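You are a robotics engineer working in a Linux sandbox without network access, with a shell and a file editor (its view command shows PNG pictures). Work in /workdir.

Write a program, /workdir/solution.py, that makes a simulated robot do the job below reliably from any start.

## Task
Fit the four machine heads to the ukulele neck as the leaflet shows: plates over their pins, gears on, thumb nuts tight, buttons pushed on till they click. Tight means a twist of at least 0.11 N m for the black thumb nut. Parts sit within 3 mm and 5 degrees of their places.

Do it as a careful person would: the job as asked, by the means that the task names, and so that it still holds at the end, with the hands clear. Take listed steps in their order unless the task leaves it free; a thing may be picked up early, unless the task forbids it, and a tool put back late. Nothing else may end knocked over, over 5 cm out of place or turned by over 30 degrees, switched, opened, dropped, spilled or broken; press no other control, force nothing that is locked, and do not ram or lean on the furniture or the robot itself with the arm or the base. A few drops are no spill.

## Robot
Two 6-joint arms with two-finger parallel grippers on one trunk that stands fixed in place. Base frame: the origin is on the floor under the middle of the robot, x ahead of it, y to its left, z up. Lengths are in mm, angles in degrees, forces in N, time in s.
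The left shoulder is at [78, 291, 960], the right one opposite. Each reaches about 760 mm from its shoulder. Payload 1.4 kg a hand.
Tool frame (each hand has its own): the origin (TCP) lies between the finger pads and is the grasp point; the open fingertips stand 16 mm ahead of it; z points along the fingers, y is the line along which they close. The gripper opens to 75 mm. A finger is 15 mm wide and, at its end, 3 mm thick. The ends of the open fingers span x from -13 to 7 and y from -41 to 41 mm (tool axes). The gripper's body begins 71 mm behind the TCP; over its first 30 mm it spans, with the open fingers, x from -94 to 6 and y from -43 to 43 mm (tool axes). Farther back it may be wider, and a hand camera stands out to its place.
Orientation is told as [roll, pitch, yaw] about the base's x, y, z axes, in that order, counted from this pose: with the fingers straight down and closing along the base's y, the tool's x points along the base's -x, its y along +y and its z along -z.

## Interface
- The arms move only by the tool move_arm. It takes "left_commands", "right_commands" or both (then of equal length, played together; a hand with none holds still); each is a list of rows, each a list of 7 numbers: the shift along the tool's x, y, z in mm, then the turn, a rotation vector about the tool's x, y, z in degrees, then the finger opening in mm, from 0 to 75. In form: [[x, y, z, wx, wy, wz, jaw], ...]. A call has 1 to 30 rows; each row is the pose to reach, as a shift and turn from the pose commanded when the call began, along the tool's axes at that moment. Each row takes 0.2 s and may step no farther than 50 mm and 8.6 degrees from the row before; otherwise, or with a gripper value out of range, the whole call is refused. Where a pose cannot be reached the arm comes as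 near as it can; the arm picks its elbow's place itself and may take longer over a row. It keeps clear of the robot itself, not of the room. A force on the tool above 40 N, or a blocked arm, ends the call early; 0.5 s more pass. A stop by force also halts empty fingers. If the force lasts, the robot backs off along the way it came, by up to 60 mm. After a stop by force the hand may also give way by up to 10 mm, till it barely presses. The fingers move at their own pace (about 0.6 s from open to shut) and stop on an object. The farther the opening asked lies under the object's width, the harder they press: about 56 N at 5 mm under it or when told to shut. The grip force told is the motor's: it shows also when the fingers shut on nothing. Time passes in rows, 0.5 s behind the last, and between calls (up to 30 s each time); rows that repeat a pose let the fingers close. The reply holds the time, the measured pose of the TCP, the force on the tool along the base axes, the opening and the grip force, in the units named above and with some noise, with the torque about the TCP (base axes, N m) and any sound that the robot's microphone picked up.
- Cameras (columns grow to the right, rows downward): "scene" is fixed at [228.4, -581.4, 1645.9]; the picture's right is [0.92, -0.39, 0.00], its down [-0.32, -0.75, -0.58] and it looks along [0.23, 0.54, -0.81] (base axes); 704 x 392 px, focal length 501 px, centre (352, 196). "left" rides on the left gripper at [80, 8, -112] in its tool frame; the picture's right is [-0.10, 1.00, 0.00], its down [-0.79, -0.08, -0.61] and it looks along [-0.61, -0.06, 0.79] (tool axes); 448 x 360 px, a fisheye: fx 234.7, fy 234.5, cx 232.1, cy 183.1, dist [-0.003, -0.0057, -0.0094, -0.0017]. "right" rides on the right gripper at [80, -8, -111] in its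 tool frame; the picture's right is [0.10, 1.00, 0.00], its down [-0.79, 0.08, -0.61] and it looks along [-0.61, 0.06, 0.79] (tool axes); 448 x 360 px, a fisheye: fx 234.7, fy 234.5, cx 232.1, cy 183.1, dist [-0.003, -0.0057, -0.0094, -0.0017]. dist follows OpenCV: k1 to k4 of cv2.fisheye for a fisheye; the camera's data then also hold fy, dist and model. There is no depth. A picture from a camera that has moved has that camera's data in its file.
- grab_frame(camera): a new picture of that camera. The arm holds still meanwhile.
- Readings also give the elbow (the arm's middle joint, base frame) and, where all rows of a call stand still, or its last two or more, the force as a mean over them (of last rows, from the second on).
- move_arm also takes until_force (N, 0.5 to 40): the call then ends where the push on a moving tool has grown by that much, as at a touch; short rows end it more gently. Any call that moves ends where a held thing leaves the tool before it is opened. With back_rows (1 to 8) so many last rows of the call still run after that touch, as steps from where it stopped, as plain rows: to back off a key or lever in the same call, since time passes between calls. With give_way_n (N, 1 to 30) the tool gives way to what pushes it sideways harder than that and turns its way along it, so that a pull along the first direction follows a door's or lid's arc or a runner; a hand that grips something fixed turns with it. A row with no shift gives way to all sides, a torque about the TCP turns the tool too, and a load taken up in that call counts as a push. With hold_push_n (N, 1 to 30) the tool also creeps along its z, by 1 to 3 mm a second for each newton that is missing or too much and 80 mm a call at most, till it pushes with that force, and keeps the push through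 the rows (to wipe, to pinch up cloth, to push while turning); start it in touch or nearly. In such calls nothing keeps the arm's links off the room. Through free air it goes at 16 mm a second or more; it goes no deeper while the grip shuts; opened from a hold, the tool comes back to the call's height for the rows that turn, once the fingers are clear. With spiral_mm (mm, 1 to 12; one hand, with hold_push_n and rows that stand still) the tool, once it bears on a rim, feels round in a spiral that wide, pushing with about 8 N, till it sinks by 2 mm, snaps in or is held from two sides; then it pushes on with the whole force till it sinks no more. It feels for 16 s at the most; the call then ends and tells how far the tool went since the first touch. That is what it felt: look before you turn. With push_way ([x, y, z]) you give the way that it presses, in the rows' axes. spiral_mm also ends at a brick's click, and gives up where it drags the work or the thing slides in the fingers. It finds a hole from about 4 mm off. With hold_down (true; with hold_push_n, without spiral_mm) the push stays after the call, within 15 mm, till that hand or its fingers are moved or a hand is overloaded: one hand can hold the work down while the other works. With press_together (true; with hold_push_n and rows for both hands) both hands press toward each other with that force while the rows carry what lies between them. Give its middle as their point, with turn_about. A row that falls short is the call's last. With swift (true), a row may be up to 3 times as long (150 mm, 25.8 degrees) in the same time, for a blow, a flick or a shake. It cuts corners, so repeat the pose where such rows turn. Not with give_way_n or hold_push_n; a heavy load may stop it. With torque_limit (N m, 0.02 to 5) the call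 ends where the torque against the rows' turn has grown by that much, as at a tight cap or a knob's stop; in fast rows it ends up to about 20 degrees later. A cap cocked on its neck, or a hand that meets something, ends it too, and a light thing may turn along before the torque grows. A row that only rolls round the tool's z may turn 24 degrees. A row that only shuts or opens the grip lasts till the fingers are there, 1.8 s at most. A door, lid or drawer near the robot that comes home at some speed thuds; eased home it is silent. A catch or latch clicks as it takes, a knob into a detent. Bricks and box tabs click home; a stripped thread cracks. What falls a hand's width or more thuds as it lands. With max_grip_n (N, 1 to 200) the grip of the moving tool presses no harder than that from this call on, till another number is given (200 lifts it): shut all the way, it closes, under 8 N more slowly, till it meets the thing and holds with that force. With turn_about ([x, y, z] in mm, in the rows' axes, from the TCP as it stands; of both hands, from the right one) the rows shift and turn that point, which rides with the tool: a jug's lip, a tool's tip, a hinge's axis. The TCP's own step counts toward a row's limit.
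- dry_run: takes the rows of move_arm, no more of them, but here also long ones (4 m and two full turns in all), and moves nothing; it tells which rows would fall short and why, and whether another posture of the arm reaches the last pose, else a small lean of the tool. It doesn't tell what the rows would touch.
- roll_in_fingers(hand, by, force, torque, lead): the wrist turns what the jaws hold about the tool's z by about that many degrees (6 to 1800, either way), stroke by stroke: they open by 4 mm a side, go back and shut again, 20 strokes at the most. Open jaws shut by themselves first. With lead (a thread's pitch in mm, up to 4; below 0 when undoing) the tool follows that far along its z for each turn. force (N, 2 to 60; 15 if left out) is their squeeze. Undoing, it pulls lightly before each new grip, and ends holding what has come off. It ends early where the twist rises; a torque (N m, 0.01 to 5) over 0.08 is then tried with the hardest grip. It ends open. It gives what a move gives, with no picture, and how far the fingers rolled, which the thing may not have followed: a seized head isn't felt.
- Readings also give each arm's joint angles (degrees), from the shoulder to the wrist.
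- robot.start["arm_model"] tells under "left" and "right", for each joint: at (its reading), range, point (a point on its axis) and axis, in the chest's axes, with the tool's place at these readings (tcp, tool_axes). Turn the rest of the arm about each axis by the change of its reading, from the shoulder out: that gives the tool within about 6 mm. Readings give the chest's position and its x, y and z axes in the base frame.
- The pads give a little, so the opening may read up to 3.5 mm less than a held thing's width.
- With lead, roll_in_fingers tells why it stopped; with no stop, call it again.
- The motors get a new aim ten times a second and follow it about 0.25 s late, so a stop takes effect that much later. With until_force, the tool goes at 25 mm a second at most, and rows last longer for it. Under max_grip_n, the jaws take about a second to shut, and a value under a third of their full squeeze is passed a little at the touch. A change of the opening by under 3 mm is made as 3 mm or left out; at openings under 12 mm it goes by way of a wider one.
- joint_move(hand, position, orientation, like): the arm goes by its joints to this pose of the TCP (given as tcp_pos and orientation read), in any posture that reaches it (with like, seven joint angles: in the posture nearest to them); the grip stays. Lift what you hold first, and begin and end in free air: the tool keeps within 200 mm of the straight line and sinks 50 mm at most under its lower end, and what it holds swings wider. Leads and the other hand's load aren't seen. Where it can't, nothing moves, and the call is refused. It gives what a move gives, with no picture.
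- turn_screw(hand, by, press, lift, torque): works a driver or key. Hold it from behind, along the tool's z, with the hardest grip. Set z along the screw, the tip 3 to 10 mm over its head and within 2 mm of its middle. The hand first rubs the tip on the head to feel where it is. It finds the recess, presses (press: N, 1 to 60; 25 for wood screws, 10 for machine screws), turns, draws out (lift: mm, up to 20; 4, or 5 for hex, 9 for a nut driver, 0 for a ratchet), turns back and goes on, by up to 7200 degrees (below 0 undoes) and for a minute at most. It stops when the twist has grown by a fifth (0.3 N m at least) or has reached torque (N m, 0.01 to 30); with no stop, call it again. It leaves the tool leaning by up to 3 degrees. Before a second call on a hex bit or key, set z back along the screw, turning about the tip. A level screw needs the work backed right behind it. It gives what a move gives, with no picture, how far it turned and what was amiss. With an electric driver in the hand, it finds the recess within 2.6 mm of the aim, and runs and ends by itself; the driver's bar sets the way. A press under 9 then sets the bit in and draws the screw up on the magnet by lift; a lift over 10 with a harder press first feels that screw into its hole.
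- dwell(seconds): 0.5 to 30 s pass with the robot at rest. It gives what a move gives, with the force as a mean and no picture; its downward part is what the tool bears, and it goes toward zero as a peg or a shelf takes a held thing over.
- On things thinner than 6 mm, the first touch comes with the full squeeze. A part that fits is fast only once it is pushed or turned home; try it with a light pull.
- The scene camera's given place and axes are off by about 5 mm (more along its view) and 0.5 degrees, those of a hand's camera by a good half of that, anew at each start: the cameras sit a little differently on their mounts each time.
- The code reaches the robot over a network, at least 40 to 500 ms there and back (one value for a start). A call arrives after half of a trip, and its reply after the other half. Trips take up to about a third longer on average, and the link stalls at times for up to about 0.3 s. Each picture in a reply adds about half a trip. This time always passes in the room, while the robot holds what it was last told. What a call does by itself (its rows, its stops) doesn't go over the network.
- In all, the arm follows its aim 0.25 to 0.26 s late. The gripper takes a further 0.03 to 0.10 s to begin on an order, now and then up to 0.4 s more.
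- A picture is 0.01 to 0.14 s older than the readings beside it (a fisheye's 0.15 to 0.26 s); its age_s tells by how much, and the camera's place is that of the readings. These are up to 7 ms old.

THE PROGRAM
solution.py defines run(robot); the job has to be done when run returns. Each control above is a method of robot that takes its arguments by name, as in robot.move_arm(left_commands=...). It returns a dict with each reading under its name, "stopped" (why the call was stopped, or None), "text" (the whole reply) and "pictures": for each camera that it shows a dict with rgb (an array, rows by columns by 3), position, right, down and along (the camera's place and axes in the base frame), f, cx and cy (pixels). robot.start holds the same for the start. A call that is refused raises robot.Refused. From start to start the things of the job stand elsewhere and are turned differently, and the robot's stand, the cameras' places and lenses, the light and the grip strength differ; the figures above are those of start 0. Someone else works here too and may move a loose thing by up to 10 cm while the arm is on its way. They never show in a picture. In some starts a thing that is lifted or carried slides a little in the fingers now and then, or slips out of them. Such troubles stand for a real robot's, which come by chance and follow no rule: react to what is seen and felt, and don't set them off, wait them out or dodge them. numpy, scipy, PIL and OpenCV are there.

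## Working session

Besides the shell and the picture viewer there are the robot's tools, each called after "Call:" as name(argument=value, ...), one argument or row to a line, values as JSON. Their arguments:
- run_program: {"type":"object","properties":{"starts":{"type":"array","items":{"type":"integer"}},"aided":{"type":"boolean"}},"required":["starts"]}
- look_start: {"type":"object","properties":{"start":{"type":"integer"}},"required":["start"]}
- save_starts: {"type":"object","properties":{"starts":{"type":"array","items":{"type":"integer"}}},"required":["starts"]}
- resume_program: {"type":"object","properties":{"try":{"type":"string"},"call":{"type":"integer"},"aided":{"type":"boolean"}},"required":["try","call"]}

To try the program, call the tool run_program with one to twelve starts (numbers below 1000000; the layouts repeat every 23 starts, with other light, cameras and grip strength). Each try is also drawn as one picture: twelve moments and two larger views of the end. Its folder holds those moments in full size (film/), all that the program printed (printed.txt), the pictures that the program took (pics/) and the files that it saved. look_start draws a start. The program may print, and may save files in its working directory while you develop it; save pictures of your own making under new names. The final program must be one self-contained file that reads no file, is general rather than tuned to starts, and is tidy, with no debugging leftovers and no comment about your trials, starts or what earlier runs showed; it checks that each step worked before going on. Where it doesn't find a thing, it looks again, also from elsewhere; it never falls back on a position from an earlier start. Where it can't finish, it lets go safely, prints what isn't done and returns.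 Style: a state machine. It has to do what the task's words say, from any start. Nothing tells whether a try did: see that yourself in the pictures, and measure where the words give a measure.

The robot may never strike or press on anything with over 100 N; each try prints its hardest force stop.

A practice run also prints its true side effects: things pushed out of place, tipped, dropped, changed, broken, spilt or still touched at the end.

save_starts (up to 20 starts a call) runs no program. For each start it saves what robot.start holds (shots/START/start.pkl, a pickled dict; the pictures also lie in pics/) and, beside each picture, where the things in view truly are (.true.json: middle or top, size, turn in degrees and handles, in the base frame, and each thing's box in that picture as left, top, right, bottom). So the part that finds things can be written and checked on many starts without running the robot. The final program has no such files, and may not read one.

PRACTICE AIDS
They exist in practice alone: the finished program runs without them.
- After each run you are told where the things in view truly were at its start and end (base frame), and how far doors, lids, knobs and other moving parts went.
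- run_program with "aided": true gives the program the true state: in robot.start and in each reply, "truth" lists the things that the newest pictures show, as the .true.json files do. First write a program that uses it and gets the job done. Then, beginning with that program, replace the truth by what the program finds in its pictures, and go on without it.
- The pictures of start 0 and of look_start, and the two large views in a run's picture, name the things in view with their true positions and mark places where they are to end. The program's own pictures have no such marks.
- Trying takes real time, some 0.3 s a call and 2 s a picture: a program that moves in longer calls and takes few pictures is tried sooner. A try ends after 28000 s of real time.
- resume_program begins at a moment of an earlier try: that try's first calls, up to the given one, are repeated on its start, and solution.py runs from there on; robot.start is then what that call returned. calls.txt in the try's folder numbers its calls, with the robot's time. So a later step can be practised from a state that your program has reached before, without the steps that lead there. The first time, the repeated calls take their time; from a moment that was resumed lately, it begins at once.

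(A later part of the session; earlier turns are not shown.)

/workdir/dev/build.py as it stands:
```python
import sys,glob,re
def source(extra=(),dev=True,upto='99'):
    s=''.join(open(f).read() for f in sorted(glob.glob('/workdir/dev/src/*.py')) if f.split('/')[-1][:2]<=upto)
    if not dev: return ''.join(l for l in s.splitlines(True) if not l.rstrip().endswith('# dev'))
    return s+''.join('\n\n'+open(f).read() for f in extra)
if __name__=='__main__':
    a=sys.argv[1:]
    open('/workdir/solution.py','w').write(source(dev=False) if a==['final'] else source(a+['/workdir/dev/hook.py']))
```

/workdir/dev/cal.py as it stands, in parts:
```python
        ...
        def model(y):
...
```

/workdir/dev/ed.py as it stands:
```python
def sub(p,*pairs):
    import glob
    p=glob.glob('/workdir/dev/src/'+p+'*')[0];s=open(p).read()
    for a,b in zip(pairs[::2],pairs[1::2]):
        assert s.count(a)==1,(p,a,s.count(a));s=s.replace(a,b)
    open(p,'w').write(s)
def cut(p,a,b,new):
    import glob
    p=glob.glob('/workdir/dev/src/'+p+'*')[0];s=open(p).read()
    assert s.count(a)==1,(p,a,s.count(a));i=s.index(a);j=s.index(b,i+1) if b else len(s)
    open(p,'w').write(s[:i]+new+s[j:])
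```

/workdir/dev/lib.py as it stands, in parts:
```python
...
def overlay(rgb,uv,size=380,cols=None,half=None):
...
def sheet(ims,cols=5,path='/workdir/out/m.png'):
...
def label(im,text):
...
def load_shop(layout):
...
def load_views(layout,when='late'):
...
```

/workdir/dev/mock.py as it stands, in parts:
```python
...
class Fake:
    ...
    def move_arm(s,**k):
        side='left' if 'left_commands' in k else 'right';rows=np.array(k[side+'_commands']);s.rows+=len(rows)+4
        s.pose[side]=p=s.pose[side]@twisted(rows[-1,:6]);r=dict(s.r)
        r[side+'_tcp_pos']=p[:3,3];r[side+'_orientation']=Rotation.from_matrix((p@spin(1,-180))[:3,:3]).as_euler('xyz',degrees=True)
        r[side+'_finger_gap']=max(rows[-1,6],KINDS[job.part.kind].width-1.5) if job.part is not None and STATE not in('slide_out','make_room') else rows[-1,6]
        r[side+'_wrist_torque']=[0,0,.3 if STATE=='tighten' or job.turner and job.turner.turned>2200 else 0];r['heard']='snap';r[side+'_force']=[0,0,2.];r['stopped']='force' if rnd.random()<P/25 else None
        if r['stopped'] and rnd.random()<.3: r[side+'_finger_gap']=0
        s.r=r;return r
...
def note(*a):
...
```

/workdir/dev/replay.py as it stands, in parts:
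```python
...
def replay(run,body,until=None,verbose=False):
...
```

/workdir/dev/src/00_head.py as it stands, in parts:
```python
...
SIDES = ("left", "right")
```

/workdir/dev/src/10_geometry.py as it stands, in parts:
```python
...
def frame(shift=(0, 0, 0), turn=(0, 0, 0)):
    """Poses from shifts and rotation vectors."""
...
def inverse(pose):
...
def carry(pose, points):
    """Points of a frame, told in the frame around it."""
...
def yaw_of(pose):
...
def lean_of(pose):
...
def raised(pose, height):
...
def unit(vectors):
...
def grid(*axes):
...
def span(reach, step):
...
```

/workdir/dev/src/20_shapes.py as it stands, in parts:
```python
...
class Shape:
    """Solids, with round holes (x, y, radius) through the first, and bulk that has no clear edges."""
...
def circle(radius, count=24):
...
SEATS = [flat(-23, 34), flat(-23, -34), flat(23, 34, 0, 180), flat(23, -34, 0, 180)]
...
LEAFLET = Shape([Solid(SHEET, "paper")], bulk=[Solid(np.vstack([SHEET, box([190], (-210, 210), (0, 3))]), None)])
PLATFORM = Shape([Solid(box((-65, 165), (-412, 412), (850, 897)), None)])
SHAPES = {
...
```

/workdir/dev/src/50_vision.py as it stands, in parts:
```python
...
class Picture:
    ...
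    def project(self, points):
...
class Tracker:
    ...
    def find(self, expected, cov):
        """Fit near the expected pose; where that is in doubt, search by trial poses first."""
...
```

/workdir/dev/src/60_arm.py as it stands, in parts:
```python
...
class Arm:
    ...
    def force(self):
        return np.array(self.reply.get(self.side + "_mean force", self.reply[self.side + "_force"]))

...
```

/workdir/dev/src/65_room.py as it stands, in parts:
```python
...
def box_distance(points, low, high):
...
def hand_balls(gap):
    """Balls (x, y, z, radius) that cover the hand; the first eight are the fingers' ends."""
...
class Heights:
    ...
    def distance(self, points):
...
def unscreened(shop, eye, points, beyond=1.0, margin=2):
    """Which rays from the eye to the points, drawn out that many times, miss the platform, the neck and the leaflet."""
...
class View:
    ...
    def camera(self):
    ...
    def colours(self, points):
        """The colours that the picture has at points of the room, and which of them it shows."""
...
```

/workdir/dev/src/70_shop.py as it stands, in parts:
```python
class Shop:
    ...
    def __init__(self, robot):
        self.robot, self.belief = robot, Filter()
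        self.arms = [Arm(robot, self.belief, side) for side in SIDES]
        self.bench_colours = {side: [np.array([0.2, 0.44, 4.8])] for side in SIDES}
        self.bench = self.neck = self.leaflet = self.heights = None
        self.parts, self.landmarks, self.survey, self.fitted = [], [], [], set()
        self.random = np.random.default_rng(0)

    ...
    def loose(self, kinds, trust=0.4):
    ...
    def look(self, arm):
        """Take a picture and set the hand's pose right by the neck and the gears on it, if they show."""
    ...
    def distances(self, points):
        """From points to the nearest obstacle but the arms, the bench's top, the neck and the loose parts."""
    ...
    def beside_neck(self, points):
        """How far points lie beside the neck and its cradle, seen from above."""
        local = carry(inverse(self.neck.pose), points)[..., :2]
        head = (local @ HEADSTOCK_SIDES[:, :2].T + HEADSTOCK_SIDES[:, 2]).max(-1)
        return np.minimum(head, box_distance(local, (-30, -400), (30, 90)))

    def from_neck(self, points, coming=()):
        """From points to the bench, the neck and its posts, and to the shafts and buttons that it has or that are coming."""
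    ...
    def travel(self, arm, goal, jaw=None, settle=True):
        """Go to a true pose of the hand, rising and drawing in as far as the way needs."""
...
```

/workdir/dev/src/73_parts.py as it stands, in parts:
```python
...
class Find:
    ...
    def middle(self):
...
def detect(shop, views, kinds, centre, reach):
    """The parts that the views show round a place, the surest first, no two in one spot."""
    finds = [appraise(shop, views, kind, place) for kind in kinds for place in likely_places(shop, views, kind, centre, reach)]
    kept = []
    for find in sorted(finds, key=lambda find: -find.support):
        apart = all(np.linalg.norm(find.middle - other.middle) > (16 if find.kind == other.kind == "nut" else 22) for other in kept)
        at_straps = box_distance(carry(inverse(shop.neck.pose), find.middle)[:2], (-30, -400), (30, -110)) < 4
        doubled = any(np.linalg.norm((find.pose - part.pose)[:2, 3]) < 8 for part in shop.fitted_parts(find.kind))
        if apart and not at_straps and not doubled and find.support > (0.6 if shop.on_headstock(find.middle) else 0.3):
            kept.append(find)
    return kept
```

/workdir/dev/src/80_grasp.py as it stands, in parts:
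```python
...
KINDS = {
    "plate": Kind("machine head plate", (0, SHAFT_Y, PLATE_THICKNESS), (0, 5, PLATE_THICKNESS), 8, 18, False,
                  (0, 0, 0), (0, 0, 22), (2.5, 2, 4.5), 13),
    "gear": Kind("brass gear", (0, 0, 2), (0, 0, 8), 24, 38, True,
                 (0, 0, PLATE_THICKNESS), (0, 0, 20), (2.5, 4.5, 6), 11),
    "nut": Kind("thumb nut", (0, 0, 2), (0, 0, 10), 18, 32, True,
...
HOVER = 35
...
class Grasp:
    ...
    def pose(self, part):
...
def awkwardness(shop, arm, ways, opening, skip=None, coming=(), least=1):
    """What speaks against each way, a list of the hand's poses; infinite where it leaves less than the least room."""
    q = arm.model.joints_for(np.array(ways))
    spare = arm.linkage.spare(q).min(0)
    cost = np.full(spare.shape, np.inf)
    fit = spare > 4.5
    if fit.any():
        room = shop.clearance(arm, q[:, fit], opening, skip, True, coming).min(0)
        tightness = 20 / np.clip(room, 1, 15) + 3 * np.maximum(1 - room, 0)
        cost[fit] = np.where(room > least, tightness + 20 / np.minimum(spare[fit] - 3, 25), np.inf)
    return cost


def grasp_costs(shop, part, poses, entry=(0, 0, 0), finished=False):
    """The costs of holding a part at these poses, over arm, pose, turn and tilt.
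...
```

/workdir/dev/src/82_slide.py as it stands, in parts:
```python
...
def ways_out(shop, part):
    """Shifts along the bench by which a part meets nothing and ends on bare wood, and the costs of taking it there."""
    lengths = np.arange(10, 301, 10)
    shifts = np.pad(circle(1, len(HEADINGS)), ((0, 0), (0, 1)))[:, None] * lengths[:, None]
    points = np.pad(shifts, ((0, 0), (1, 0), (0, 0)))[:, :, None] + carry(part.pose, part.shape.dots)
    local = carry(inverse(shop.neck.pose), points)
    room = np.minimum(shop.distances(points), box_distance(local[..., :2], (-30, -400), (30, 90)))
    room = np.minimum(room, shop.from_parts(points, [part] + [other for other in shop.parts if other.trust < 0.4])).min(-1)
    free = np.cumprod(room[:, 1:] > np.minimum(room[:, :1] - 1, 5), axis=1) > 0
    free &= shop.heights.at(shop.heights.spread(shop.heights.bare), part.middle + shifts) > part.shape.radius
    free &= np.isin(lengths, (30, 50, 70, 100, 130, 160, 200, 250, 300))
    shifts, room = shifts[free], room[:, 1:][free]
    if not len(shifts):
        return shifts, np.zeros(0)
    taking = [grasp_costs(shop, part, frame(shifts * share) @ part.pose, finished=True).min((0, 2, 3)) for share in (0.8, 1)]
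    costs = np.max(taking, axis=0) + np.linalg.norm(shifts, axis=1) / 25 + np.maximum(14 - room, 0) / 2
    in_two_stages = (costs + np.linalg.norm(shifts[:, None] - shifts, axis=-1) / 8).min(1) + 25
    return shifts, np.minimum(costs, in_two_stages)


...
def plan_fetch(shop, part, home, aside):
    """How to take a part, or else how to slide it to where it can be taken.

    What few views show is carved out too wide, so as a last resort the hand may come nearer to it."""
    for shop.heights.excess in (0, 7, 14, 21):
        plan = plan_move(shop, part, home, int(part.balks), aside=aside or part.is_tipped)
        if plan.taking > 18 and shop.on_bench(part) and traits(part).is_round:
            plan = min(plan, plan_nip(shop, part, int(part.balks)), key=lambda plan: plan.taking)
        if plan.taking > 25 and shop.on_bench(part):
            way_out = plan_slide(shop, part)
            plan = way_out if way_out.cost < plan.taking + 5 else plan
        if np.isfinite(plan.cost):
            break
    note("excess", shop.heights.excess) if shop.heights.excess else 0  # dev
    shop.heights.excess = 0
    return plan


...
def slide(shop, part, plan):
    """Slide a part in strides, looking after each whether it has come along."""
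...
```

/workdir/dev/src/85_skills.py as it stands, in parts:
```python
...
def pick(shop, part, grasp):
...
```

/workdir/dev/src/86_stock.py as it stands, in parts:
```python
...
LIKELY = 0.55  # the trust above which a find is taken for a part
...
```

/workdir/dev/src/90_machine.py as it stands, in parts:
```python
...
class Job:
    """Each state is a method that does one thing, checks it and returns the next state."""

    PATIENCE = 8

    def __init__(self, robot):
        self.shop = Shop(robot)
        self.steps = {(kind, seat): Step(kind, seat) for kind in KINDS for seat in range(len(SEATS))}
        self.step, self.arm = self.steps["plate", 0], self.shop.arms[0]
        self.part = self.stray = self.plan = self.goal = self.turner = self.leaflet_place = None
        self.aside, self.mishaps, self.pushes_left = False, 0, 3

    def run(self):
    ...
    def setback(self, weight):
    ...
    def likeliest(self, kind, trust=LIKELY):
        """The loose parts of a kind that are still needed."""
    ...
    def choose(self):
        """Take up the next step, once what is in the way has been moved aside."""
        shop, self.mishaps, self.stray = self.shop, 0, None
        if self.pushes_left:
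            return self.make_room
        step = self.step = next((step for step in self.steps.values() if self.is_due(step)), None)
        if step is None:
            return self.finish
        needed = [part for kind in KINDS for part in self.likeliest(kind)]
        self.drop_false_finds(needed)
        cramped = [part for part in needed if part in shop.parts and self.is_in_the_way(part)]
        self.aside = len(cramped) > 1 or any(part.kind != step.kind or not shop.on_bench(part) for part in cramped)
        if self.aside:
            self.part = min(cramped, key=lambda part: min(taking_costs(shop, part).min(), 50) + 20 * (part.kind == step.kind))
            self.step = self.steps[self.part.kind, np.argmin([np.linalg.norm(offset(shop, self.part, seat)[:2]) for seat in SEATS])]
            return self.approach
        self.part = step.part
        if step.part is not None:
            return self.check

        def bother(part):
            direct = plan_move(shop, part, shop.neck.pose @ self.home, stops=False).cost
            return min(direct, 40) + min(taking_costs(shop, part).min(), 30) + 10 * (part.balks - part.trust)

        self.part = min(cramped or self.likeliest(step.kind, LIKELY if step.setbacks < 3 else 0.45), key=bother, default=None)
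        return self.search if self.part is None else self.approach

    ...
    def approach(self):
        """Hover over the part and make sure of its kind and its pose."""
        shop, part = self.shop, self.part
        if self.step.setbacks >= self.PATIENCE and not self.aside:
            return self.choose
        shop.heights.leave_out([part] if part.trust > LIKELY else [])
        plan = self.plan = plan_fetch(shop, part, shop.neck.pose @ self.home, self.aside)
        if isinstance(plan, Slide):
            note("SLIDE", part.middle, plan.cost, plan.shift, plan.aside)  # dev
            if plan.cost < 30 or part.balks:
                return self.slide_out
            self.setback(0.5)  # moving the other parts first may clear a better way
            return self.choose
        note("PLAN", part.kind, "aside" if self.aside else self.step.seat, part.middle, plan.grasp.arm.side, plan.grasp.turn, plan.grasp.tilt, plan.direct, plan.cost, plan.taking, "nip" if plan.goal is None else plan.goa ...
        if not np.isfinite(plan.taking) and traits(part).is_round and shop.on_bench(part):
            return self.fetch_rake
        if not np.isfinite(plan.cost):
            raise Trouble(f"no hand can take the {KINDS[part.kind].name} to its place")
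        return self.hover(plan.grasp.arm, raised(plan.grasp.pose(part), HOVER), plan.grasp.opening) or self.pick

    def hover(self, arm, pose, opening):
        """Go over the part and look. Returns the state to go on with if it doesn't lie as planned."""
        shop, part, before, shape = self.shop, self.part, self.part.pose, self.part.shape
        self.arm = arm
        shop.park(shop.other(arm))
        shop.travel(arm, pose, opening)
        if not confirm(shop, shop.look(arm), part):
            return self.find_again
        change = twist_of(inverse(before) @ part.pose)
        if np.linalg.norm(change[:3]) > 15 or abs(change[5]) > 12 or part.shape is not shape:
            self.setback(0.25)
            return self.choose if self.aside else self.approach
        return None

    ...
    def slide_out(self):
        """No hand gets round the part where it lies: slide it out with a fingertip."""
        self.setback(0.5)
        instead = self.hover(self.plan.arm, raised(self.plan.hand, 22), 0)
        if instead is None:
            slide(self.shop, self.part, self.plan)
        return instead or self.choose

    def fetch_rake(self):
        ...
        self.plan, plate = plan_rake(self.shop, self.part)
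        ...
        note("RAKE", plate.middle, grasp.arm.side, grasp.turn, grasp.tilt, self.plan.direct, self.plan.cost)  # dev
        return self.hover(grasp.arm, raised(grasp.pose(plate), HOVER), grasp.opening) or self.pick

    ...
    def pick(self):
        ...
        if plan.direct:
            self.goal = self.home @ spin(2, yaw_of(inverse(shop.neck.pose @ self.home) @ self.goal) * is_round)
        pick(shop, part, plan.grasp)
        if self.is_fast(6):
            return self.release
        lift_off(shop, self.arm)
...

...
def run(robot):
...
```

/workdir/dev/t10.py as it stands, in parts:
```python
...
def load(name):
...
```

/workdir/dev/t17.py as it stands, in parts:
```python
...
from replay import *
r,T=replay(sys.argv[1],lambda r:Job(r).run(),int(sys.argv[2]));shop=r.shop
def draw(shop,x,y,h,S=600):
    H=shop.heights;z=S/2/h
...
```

View /workdir/runs/036_start38/film.png

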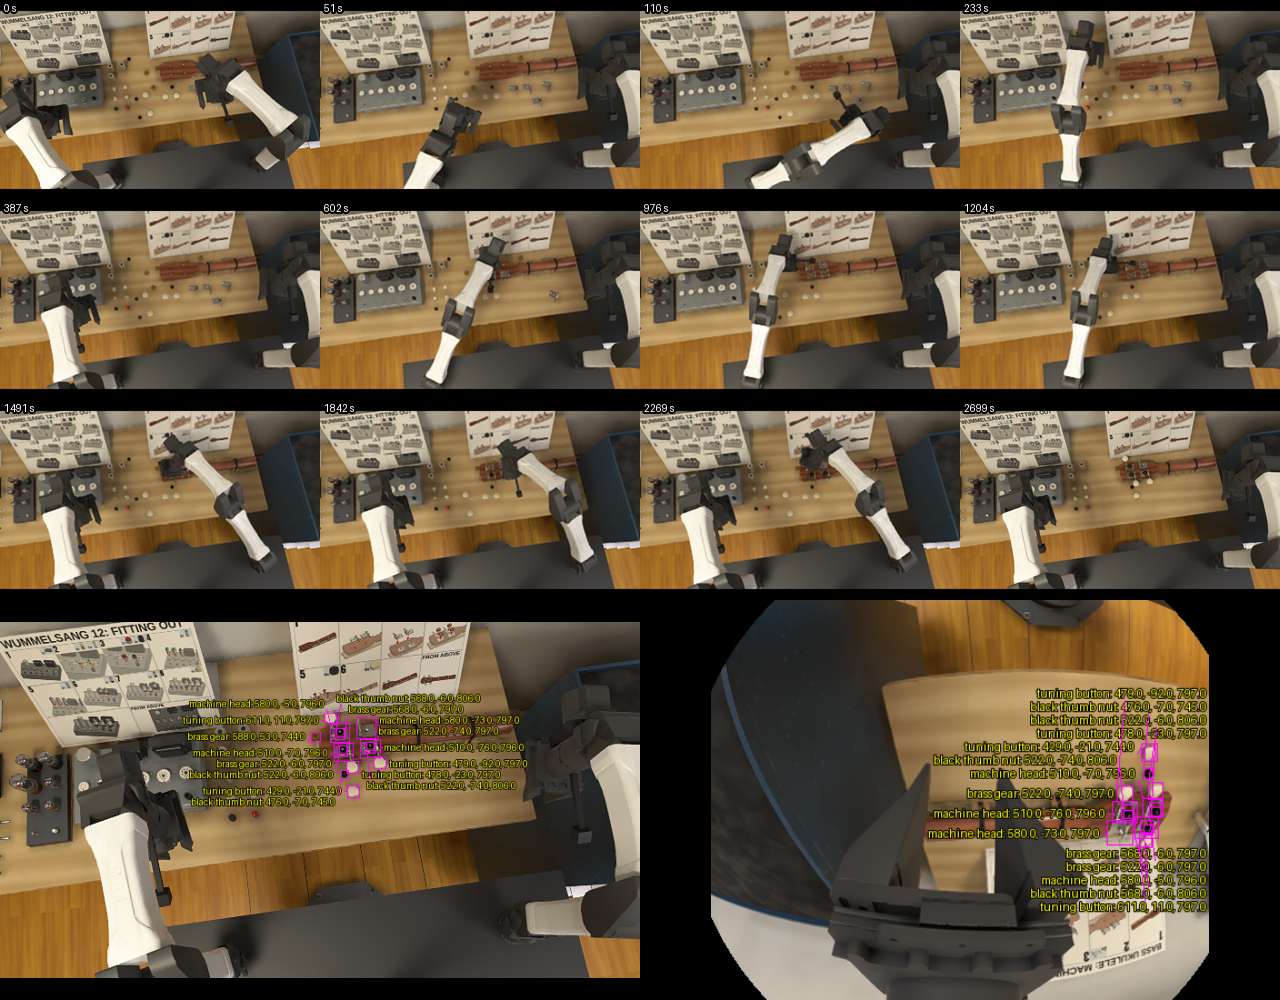

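```bash
cd /workdir && cat > dev/t31.py <<'E'
from replay import *
n=int(sys.argv[2]);side=sys.argv[3]
r,T=replay(sys.argv[1],lambda r:Job(r).run(),n);shop=r.shop;arm=shop.arms[SIDES.index(side)]
pickle.dump(dict(start=r.start,arms={k:shop.belief.mean[shop.belief.blocks[k]] for k in SIDES} if 0 else None),open('/tmp/x.pkl','wb'))
exec(open('dev/t17.py').read().split("shop=r.shop\n")[1].split("ims=")[0])
for k in range(n-3,n+1):
    q=r.log[k-1][2]
    if side+'_force' in q: print(k,r.log[k-1][0],q[side+'_tcp_pos'],q[side+'_force'],q[side+'_wrist_torque'],q.get(side+'_mean force'))
arm.model.note(r.log[n-2][2],arm.aim) if 0 else 0
print('pose',arm.pose[:3,3],'bench',shop.bench.pose[2,3],'neck',shop.neck.pose[:3,3],yaw_of(shop.neck.pose));print(arm.pose[:3,:3])
b=hand_balls(arm.gap);P=carry(arm.pose,b[:,:3])
H=shop.heights.distance(P)-b[:,3];N=shop.from_neck(P)-b[:,3];D=shop.distances(P)-b[:,3]
for nm,v in (('heights',H),('neck',N),('dist',D)):
    for i in np.argsort(v)[:4]: print(nm,v[i].round(1),b[i],P[i].round())
im=draw(shop,*arm.pose[:2,3].round(),200);S=600;z=S/400
for p,bb in zip(P,b): cv2.circle(im,(int(S/2-(p[1]-arm.pose[1,3])*z),int(S/2-(p[0]-arm.pose[0,3])*z)),int(bb[3]*z),(255,255,255) if p[2]-bb[3]<830 else (120,120,120),1)
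sheet([im],1)
E
time SOL=036_start38 python3 dev/t31.py 036_start38 78 left
```

```text
pick: the fingers came down on top of something
replay: end 78
75 move_arm [585.1, 53.2, 772.9] [0.4, -0.2, -0.1] [-0.01, 0.0, -0.01] None
77 move_arm [584.1, 52.7, 765.5] [-2.3, 1.7, 6.5] [-0.01, 0.11, -0.02] None
78 move_arm [585.8, 52.0, 767.6] [1.4, 0.1, 0.5] [0.02, 0.02, 0.0] [1.98, -0.42, 0.74]
pose [582.93  51.15 769.5 ] bench 739.9576792182668 neck [540.24 -47.23 789.75] -0.8267240062261775
[[-0.15 -0.97  0.17]
 [-0.98  0.13 -0.15]
 [ 0.12 -0.19 -0.97]]
heights 60.9 [-83.  -31.2 -62.   12. ] [615. 138. 826.]
heights 63.4 [-78.  30. -86.  17.] [551. 144. 838.]
heights 63.5 [-78. -30. -86.  17.] [610. 136. 849.]
heights 63.5 [-83.   31.2 -62.   12. ] [555. 146. 814.]
neck 2.3 [ 5.5 20.7 15.   1.5] [564.  46. 752.]
neck 4.6 [ 4.  22.2  0.   3. ] [561.  50. 766.]
neck 6.8 [  4.5  24.7 -10.    2. ] [557.  51. 775.]
neck 7.7 [  1.   25.2 -20.    6. ] [555.  56. 784.]
dist 39.7 [ -3.  -20.7  15.    1.5] [606.  49. 758.]
dist 41.1 [  5.5 -20.7  15.    1.5] [605.  41. 759.]
dist 45.0 [-16.  -21.7   0.    3. ] [606.  64. 772.]
dist 47.8 [  4.  -22.2   0.    3. ] [604.  44. 774.]
real	1m44.280s
user	1m36.439s
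sys	0m4.126s
```

View /workdir/out/m.png

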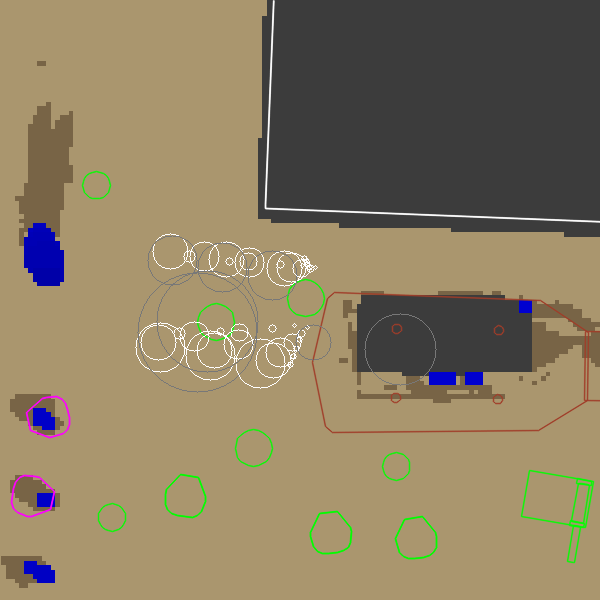

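```bash
cd /workdir && ls out/shops | tr '\n' ' '; cat > dev/t32.py <<'E'
from lib import *
ims=[]
for L in map(int,sys.argv[1:]):
    shop=load_views(L)
    tip=carry(shop.neck.pose,(0,93,-46))
    vs=[v for v in shop.survey if v.colours(tip[None])[1][0] and unscreened(shop,v.camera[:3,3],tip[None],margin=1)[0]] if 0 else [v for v in shop.survey if v.colours(tip[None])[1][0]]
    vs=[v for v in vs if (inverse(shop.neck.pose)@v.camera)[1,3]>130 or (inverse(shop.neck.pose)@v.camera)[0,3]<-130]
    vs.sort(key=lambda v:np.linalg.norm(v.camera[:3,3]-tip))
    for v in vs[:3]:
        pts=np.vstack([grid(span(30,5),[90],[-44,-50]),grid([-30,30],np.arange(0,91,10),[-44,-50]),grid([-40,-35,35,40],[100],[-50])])
        uv=v.picture.project(carry(inverse(v.camera)@shop.neck.pose,pts));rgb=(255*(v.picture.light/255)**(1/2.2)).round().astype(np.uint8)
        ims.append(label(overlay(rgb,uv,500),f'{L} {(inverse(shop.neck.pose)@v.camera)[:3,3].round()}'))
sheet(ims[:6],3)
E
python3 dev/t32.py 0 4
```

```text
0.pkl 1.pkl 10.pkl 11.pkl 12.pkl 13.pkl 14.pkl 15.pkl 16.pkl 17.pkl 18.pkl 19.pkl 2.pkl 20.pkl 21.pkl 22.pkl 3.pkl 4.pkl 5.pkl 6.pkl 7.pkl 8.pkl 9.pkl v0.pkl v1.pkl v10.pkl v11.pkl v12.pkl v13.pkl v14.pkl v15.pkl v16.pkl v17.pkl v18.pkl v19.pkl v2.pkl v20.pkl v21.pkl v22.pkl v3.pkl v4.pkl v5.pkl v6.pkl v7.pkl v8.pkl v9.pkl 
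```

View /workdir/out/m.png

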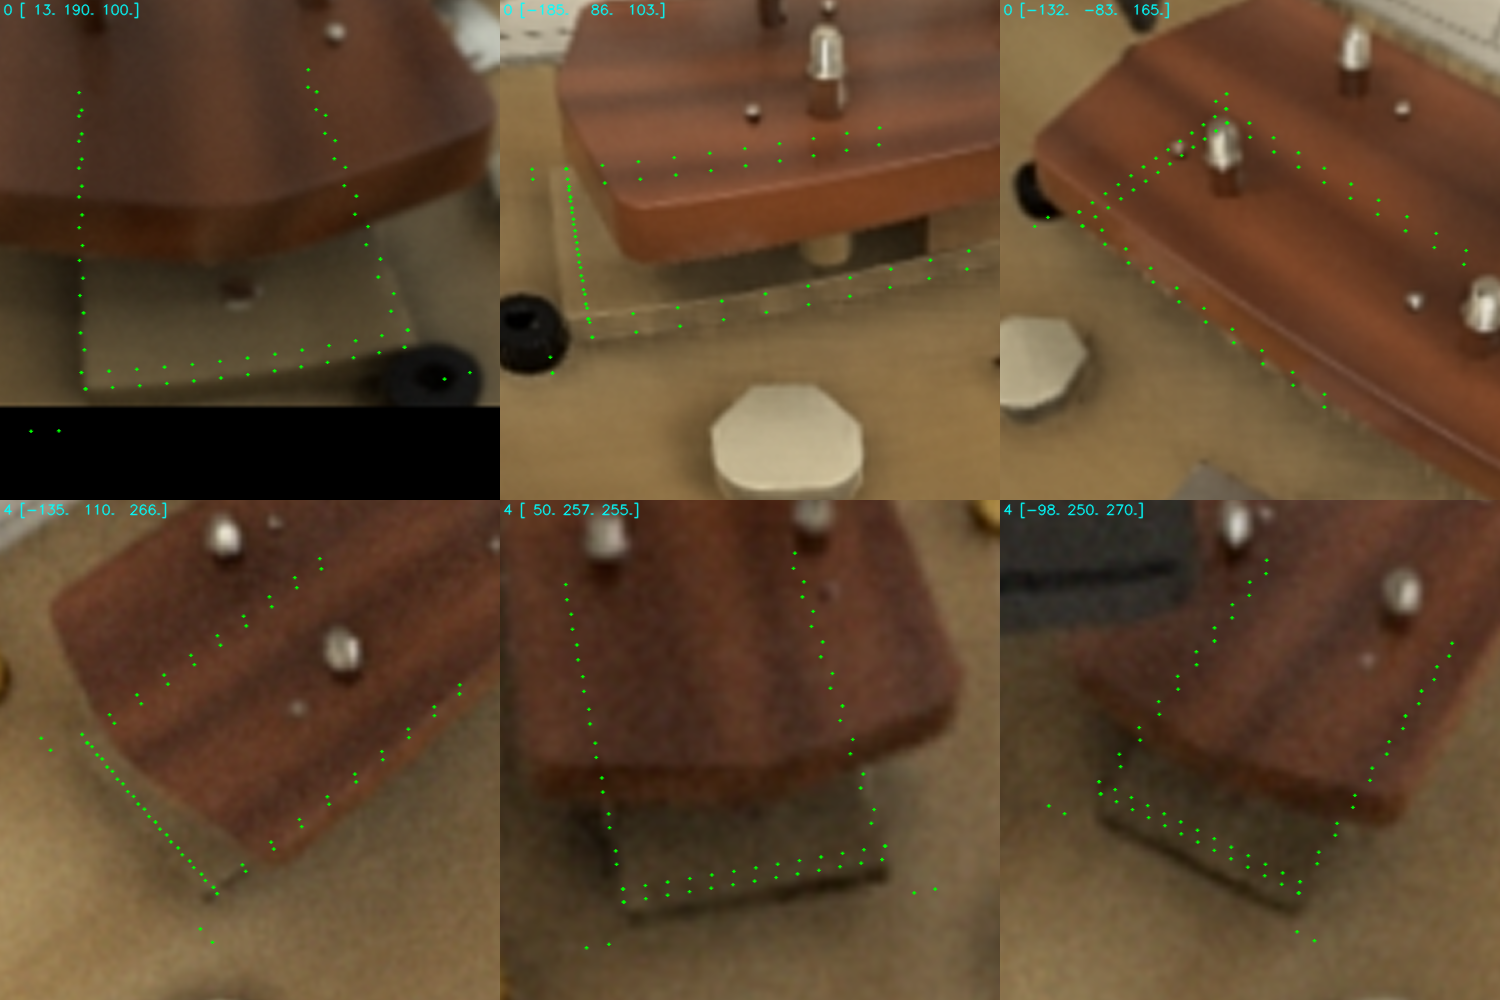

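```bash
cd /workdir && cat > dev/t33.py <<'E'
"crops of all pictures that show a place: RUN x y z"
from lib import *
d=glob.glob(f'/workdir/runs/{sys.argv[1]}*')[0];P=np.array(sys.argv[2:5],float);lo,hi=map(int,sys.argv[5:7]);start,log=pickle.load(open(d+'/log.pkl','rb'))
files=sorted((f for f in glob.glob(d+'/pics/*.png') if '/000_' not in f),key=lambda f:int(f.split('/')[-1].split('_')[0]))
calls=[n for n,l in enumerate(log,1) if l[0]=='grab_frame'];ims=[]
for n,f in zip(calls,files):
    if not lo<=n<=hi: continue
    p=next(iter(log[n-1][2]['pictures'].values()));v=P-p['position'];c=np.array([v@p['right'],v@p['down'],v@p['along']])
    th=np.arctan2(np.hypot(*c[:2]),c[2]);uv=np.array([p['cx'],p['cy']])+p['f']*th*unit(c[:2])
    if th<.9 and np.linalg.norm(v)<450 and 0<uv[0]<448 and 0<uv[1]<360: ims.append((np.linalg.norm(v),label(overlay(cv2.imread(f)[...,::-1],uv[None],250,False,45),f'{n} d{np.linalg.norm(v):.0f}')))
print(len(ims));sheet([i for _,i in sorted(ims,key=lambda a:a[0])[:18]],6)
E
python3 dev/t33.py 036_start27 677 285 745 0 765; grep "^\[76[0-5]" runs/036_start27/notes.txt | cut -c1-140 | head
```

```text
32
[760 t=2342] STATE choose
[760 t=2342] STATE approach
[760 t=2342] PLAN nut 3 [677.18 284.88 746.26] left 30.0 40.0 True 10.43 5.24 [468.71 -23.45 801.23] 0 0
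[763 t=2352]   see nut ok sup 1.00 n 46 sur 1.1 [ 1.59  0.99 -1.28 -0.    0.16  0.01]
[763 t=2352] confirm nut 0.98 0.78 [0.31 0.16 0.   0.   0.   0.  ] True
[763 t=2352] STATE pick
[765 t=2355]   see nut ok sup 0.98 n 47 sur 0.8 [ 1.16  0.17 -0.58 -0.02  0.07 -0.03]
```

View /workdir/out/m.png

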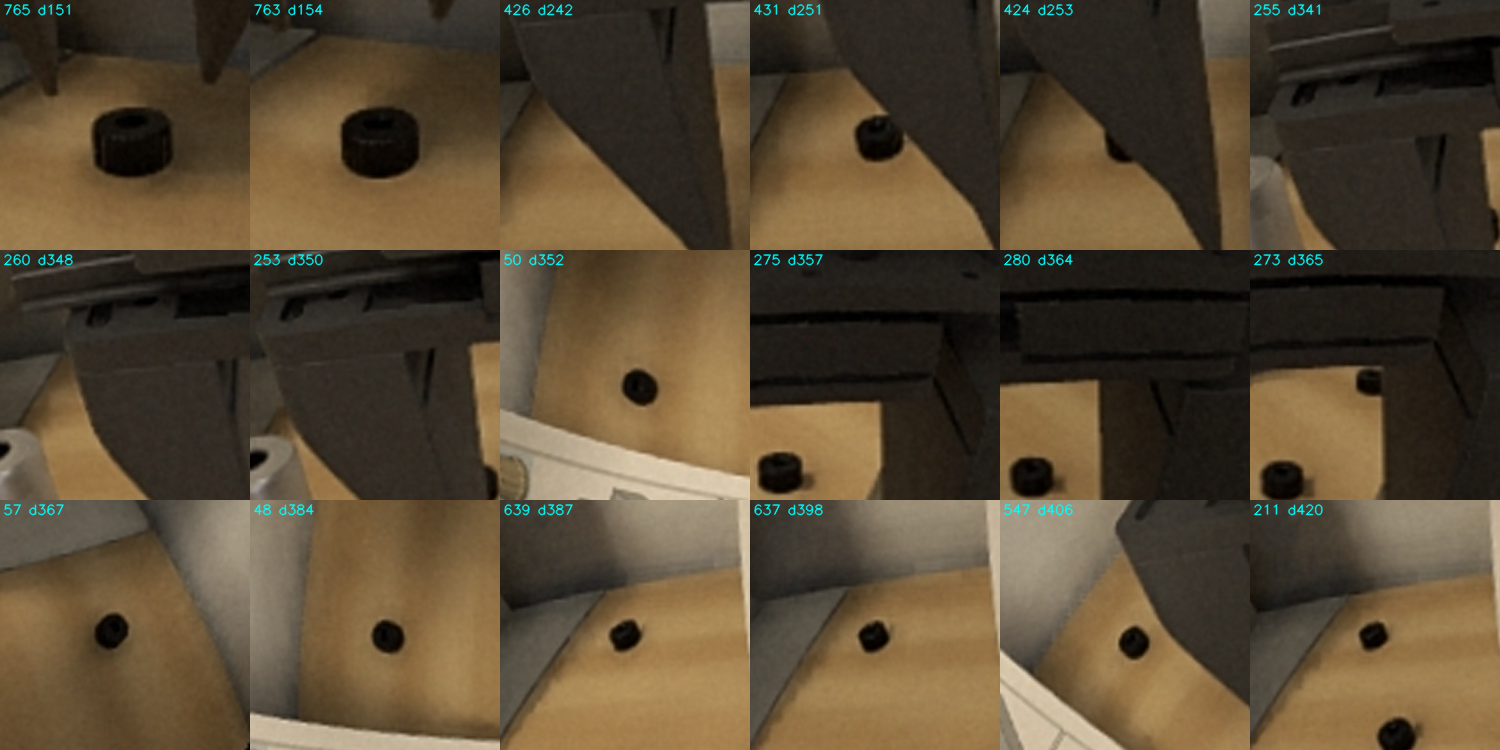

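```bash
cd /workdir && grep "^\[53[7-9]\|^\[54[0-2]" runs/036_start27/notes.txt | cut -c1-140 | head -8; grep -n "(30, 90)\|(30, -110)" dev/src/*.py | cut -c1-60; python3 - <<'E'
import sys;sys.path.insert(0,'dev')
from ed import *
sub('20','''PLATFORM = Shape(''','''CRADLE = (-30, -400), (30, 95.5)  # its corners, seen from above
PLATFORM = Shape(''')
sub('70','box_distance(local, (-30, -400), (30, 90))','box_distance(local, *CRADLE)',
'''        self.parts, self.landmarks, self.survey, self.fitted = [], [], [], set()
''','''        self.parts, self.landmarks, self.survey, self.misses, self.fitted = [], [], [], [], set()
''')
sub('82','box_distance(local[..., :2], (-30, -400), (30, 90))','box_distance(local[..., :2], *CRADLE)',
'''    for shop.heights.excess in (0, 7, 14, 21):''','''    for shop.heights.excess in (0, 7, 14, 21) if part.trust > LIKELY else [0]:''')
sub('73','''        at_straps = box_distance(carry(inverse(shop.neck.pose), find.middle)[:2], (-30, -400), (30, -110)) < 4
''','''        local = carry(inverse(shop.neck.pose), find.middle)
        at_straps = box_distance(local[:2], *CRADLE) < 4 and local[1] < -110
''')
sub('80','''    """What speaks against each way, a list of the hand's poses; infinite where it leaves less than the least room."""''',
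'''    """What speaks against each way, a list of the hand's poses; infinite where it leaves less than the least room.

    A way is dearer if it begins much like one that has failed."""''',
'''np.inf)
    return cost

''','''np.inf)
    for miss in shop.misses:
        near = np.linalg.norm(ways[0][..., :3, 3] - miss[:3, 3], axis=-1) < 20
        cost += 7 * near * ((ways[0][..., :3, :3] * miss[:3, :3]).sum((-1, -2)) > 1 + 2 * np.cos(np.radians(28)))
    return cost

''')
sub('90','''    PATIENCE = 8
''','''    PATIENCE = 12
''','''        self.part = min(cramped or self.likeliest(step.kind, LIKELY if step.setbacks < 3 else 0.45), key=bother, default=None)
''','''        trust = np.interp(step.setbacks, (2.5, 3, 6), (LIKELY, 0.42, 0.3))
        self.part = min(cramped or self.likeliest(step.kind, trust), key=bother, default=None)
''','''self.hover(plan.grasp.arm, raised(plan.grasp.pose(part), HOVER), plan.grasp.opening)''','''self.hover(plan.grasp.arm, plan.grasp.pose(part), HOVER, plan.grasp.opening)''',
'''    def hover(self, arm, pose, opening):
        """Go over the part and look. Returns the state to go on with if it doesn't lie as planned."""''',
'''    def hover(self, arm, hand, height, opening):
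        """Go over the part and look. Returns the state to go on with if it doesn't lie as planned.

        The hand's pose counts as a miss until it has worked."""''',
'''        shop.travel(arm, pose, opening)
''','''        shop.misses.append(hand)
        shop.travel(arm, raised(hand, height), opening)
''','''            self.setback(0.25)
''','''            shop.misses.pop()
            self.setback(0.25)
''','''self.hover(self.plan.arm, raised(self.plan.hand, 22), 0)''','''self.hover(self.plan.arm, self.plan.hand, 22, 0)''',
'''            slide(self.shop, self.part, self.plan)
''','''            slide(self.shop, self.part, self.plan)
            self.shop.misses.pop()
''','''self.hover(grasp.arm, raised(grasp.pose(plate), HOVER), grasp.opening)''','''self.hover(grasp.arm, grasp.pose(plate), HOVER, grasp.opening)''',
'''        pick(shop, part, plan.grasp)
''','''        pick(shop, part, plan.grasp)
        shop.misses.pop()
''')
E
cat > dev/t34.py <<'E'
from lib import *
shop=load_shop(15);p=min(shop.loose(['gear']),key=lambda p:np.linalg.norm(p.middle[:2]-(585,47)));home=shop.neck.pose@SEATS[0]@frame(KINDS['gear'].home)
print(carry(inverse(shop.neck.pose),p.middle))
for k in range(4):
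    pl=plan_fetch(shop,p,home,True)
    if isinstance(pl,Slide): print('slide',pl.cost,pl.shift,pl.aside,lean_of(pl.hand));shop.misses.append(pl.hand)
    else: print(pl.grasp.arm.side,pl.grasp.turn,pl.grasp.tilt,pl.grasp.cant,pl.grasp.beyond,pl.taking,pl.cost);shop.misses.append(pl.grasp.pose(p))
    p.balks+=1
E
(timeout 300 python3 dev/mock.py 0 > out/mock/0.txt 2>&1 &); python3 dev/t34.py; timeout 300 python3 dev/mock.py 15 0.1 | tail -2 | cut -c1-300;  cut -c1-700 out/mock/0.txt
```

```text
[537 t=1560]   see neck ok sup 0.53 n 86 sur 0.5 [-0.51  0.12 -0.39  0.05  0.04 -0.05]
[537 t=1560] FOUND ('nut', 0.84, 206.0, 249.0)
[537 t=1560] STATE choose
[537 t=1560] STATE approach
[537 t=1560] PLAN nut 2 [206.14 248.63 746.64] left 60.0 -30.0 True 12.92 7.52 [469.25  44.41 801.58] 0 0
[540 t=1575]   see nut ok sup 0.76 n 38 sur 0.6 [-1.41 -1.35  0.12 -0.04  0.11  0.02]
[540 t=1575] confirm nut 0.25 0.56 [ 0.02 -0.01  0.    0.    0.    0.  ] True
[540 t=1575] STATE find_again
dev/src/70_shop.py:124:        return np.minimum(head, box_d
dev/src/73_parts.py:135:        at_straps = box_distance(car
dev/src/82_slide.py:52:    room = np.minimum(shop.distances(
[ 41.91  94.21 -45.79]
slide 16.36702170422505 [25.  43.3  0. ] [0. 0. 0.] 134.5975594046323
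slide 19.950400696799388 [15.   25.98  0.  ] [0. 0. 0.] 129.60670033275898
slide 22.66529145137139 [25.98 15.    0.  ] [-4.45  4.45  0.  ] 121.56026345076062
slide 25.67877197149852 [25.  43.3  0. ] [6.3 0.  0. ] 148.79988207621366
SLIDE [583.  37. 740.] 16.0 [25. 43.  0.] [0. 0. 0.] | plate0 [ 436 -128] r15:7/3 | plate1 [ 426 -296] r10:6/2 | plate2 [ 429 -197] r10via:21/3 | plate2 [348  36] l30:12/4 | plate3 [ 352 -233] r5via:19/3 | plate3 [ 352 -233] r-25via:24/6 | plate3 [348  36] r20:10/3 | gear0 [484  74] l25:9/4 | gear0 
sim 2117 cpu 75
LAYOUT 0
buttonaside [465  74] r40via:19/6 | plateaside [454  -1] r35via:20/5 | SLIDE [ 595. -108.  739.] 20.0 [ 13. -48.   0.] [0. 6. 0.] | gearaside [ 608 -156] r25via:32/15 | excess 21 | nutaside [592  35] l-30:inf/inf | RAKE [342.   -30.   741.44] left 0.0 5.0 True 30.024179808875843 | plate0 [412 -91] l25:8/4 | plate1 [ 390 -167] r20:8/3 | plate2 [ 458 -233] r20via:20/3 | plate2 [348 -36] l20:9/3 | plate3 [396 216] l10via:21/2 | plate3 [405 -30] l30:12/4 | gear0 [422 146] l15:6/3 | gear1 [312  37] r20:8/3 | gear2 [667 248] l35:12/5 | gear3 [321  87] r35:12/4 | nut0 [600 203] l20:7/4 | S nut1 [564 142] l25:11/7 | S nut2 [507 121] l45:12/6 | S nut3 [592 165] l30:8/4 | S button0 [470 194] l10:5/2 |
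sim 2221 cpu 159
```

```bash
cd /workdir && ls dev/src bak runs | head -120 && wc -l dev/src/*.py
```

```text
bak:
src_021
src_025
src_027
src_028post
src_028pre
src_029
src_031
src_032
src_033
src_034
src_035
src_036
src_1230
src_pre_nip
src_pre_slide

dev/src:
00_head.py
10_geometry.py
20_shapes.py
30_kinematics.py
40_estimate.py
50_vision.py
60_arm.py
65_room.py
70_shop.py
73_parts.py
75_survey.py
80_grasp.py
82_slide.py
85_skills.py
86_stock.py
87_nut.py
88_button.py
90_machine.py

runs:
002_start1
003_start0
005_start0
006_start10
006_start3
007_start3
008_start19
009_start16
010_start16
010_start3
011_start3
012_start14
012_start16
012_start7
013_start16
013_start5
014_start16
015_start16
016_start16
017_start3
018_start16
019_start16
020_start0
020_start10
020_start14
020_start3
020_start5
020_start7
021_start0
021_start14
021_start16
021_start5
022_start0
022_start5
023_start1
023_start11
023_start12
023_start13
023_start15
023_start17
023_start18
023_start2
023_start4
023_start6
023_start8
023_start9
024_start19
024_start20
024_start21
024_start22
025_start10
025_start3
025_start7
026_start14
026_start20
026_start21
026_start3
027_start0
027_start13
027_start2
027_start6
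028_start25
028_start29
028_start30
028_start33
029_start23
029_start31
029_start37
029_start41
030_start46
030_start51
030_start56
030_start58
031_start28
031_start35
031_start43
031_start54
032_start66
032_start74
032_start89
032_start97
033_start115
    18 dev/src/00_head.py
    91 dev/src/10_geometry.py
   166 dev/src/20_shapes.py
    69 dev/src/30_kinematics.py
   174 dev/src/40_estimate.py
   232 dev/src/50_vision.py
   142 dev/src/60_arm.py
   157 dev/src/65_room.py
   246 dev/src/70_shop.py
   140 dev/src/73_parts.py
   154 dev/src/75_survey.py
   214 dev/src/80_grasp.py
   240 dev/src/82_slide.py
   254 dev/src/85_skills.py
    93 dev/src/86_stock.py
   167 dev/src/87_nut.py
   118 dev/src/88_button.py
   367 dev/src/90_machine.py
  3042 total
```

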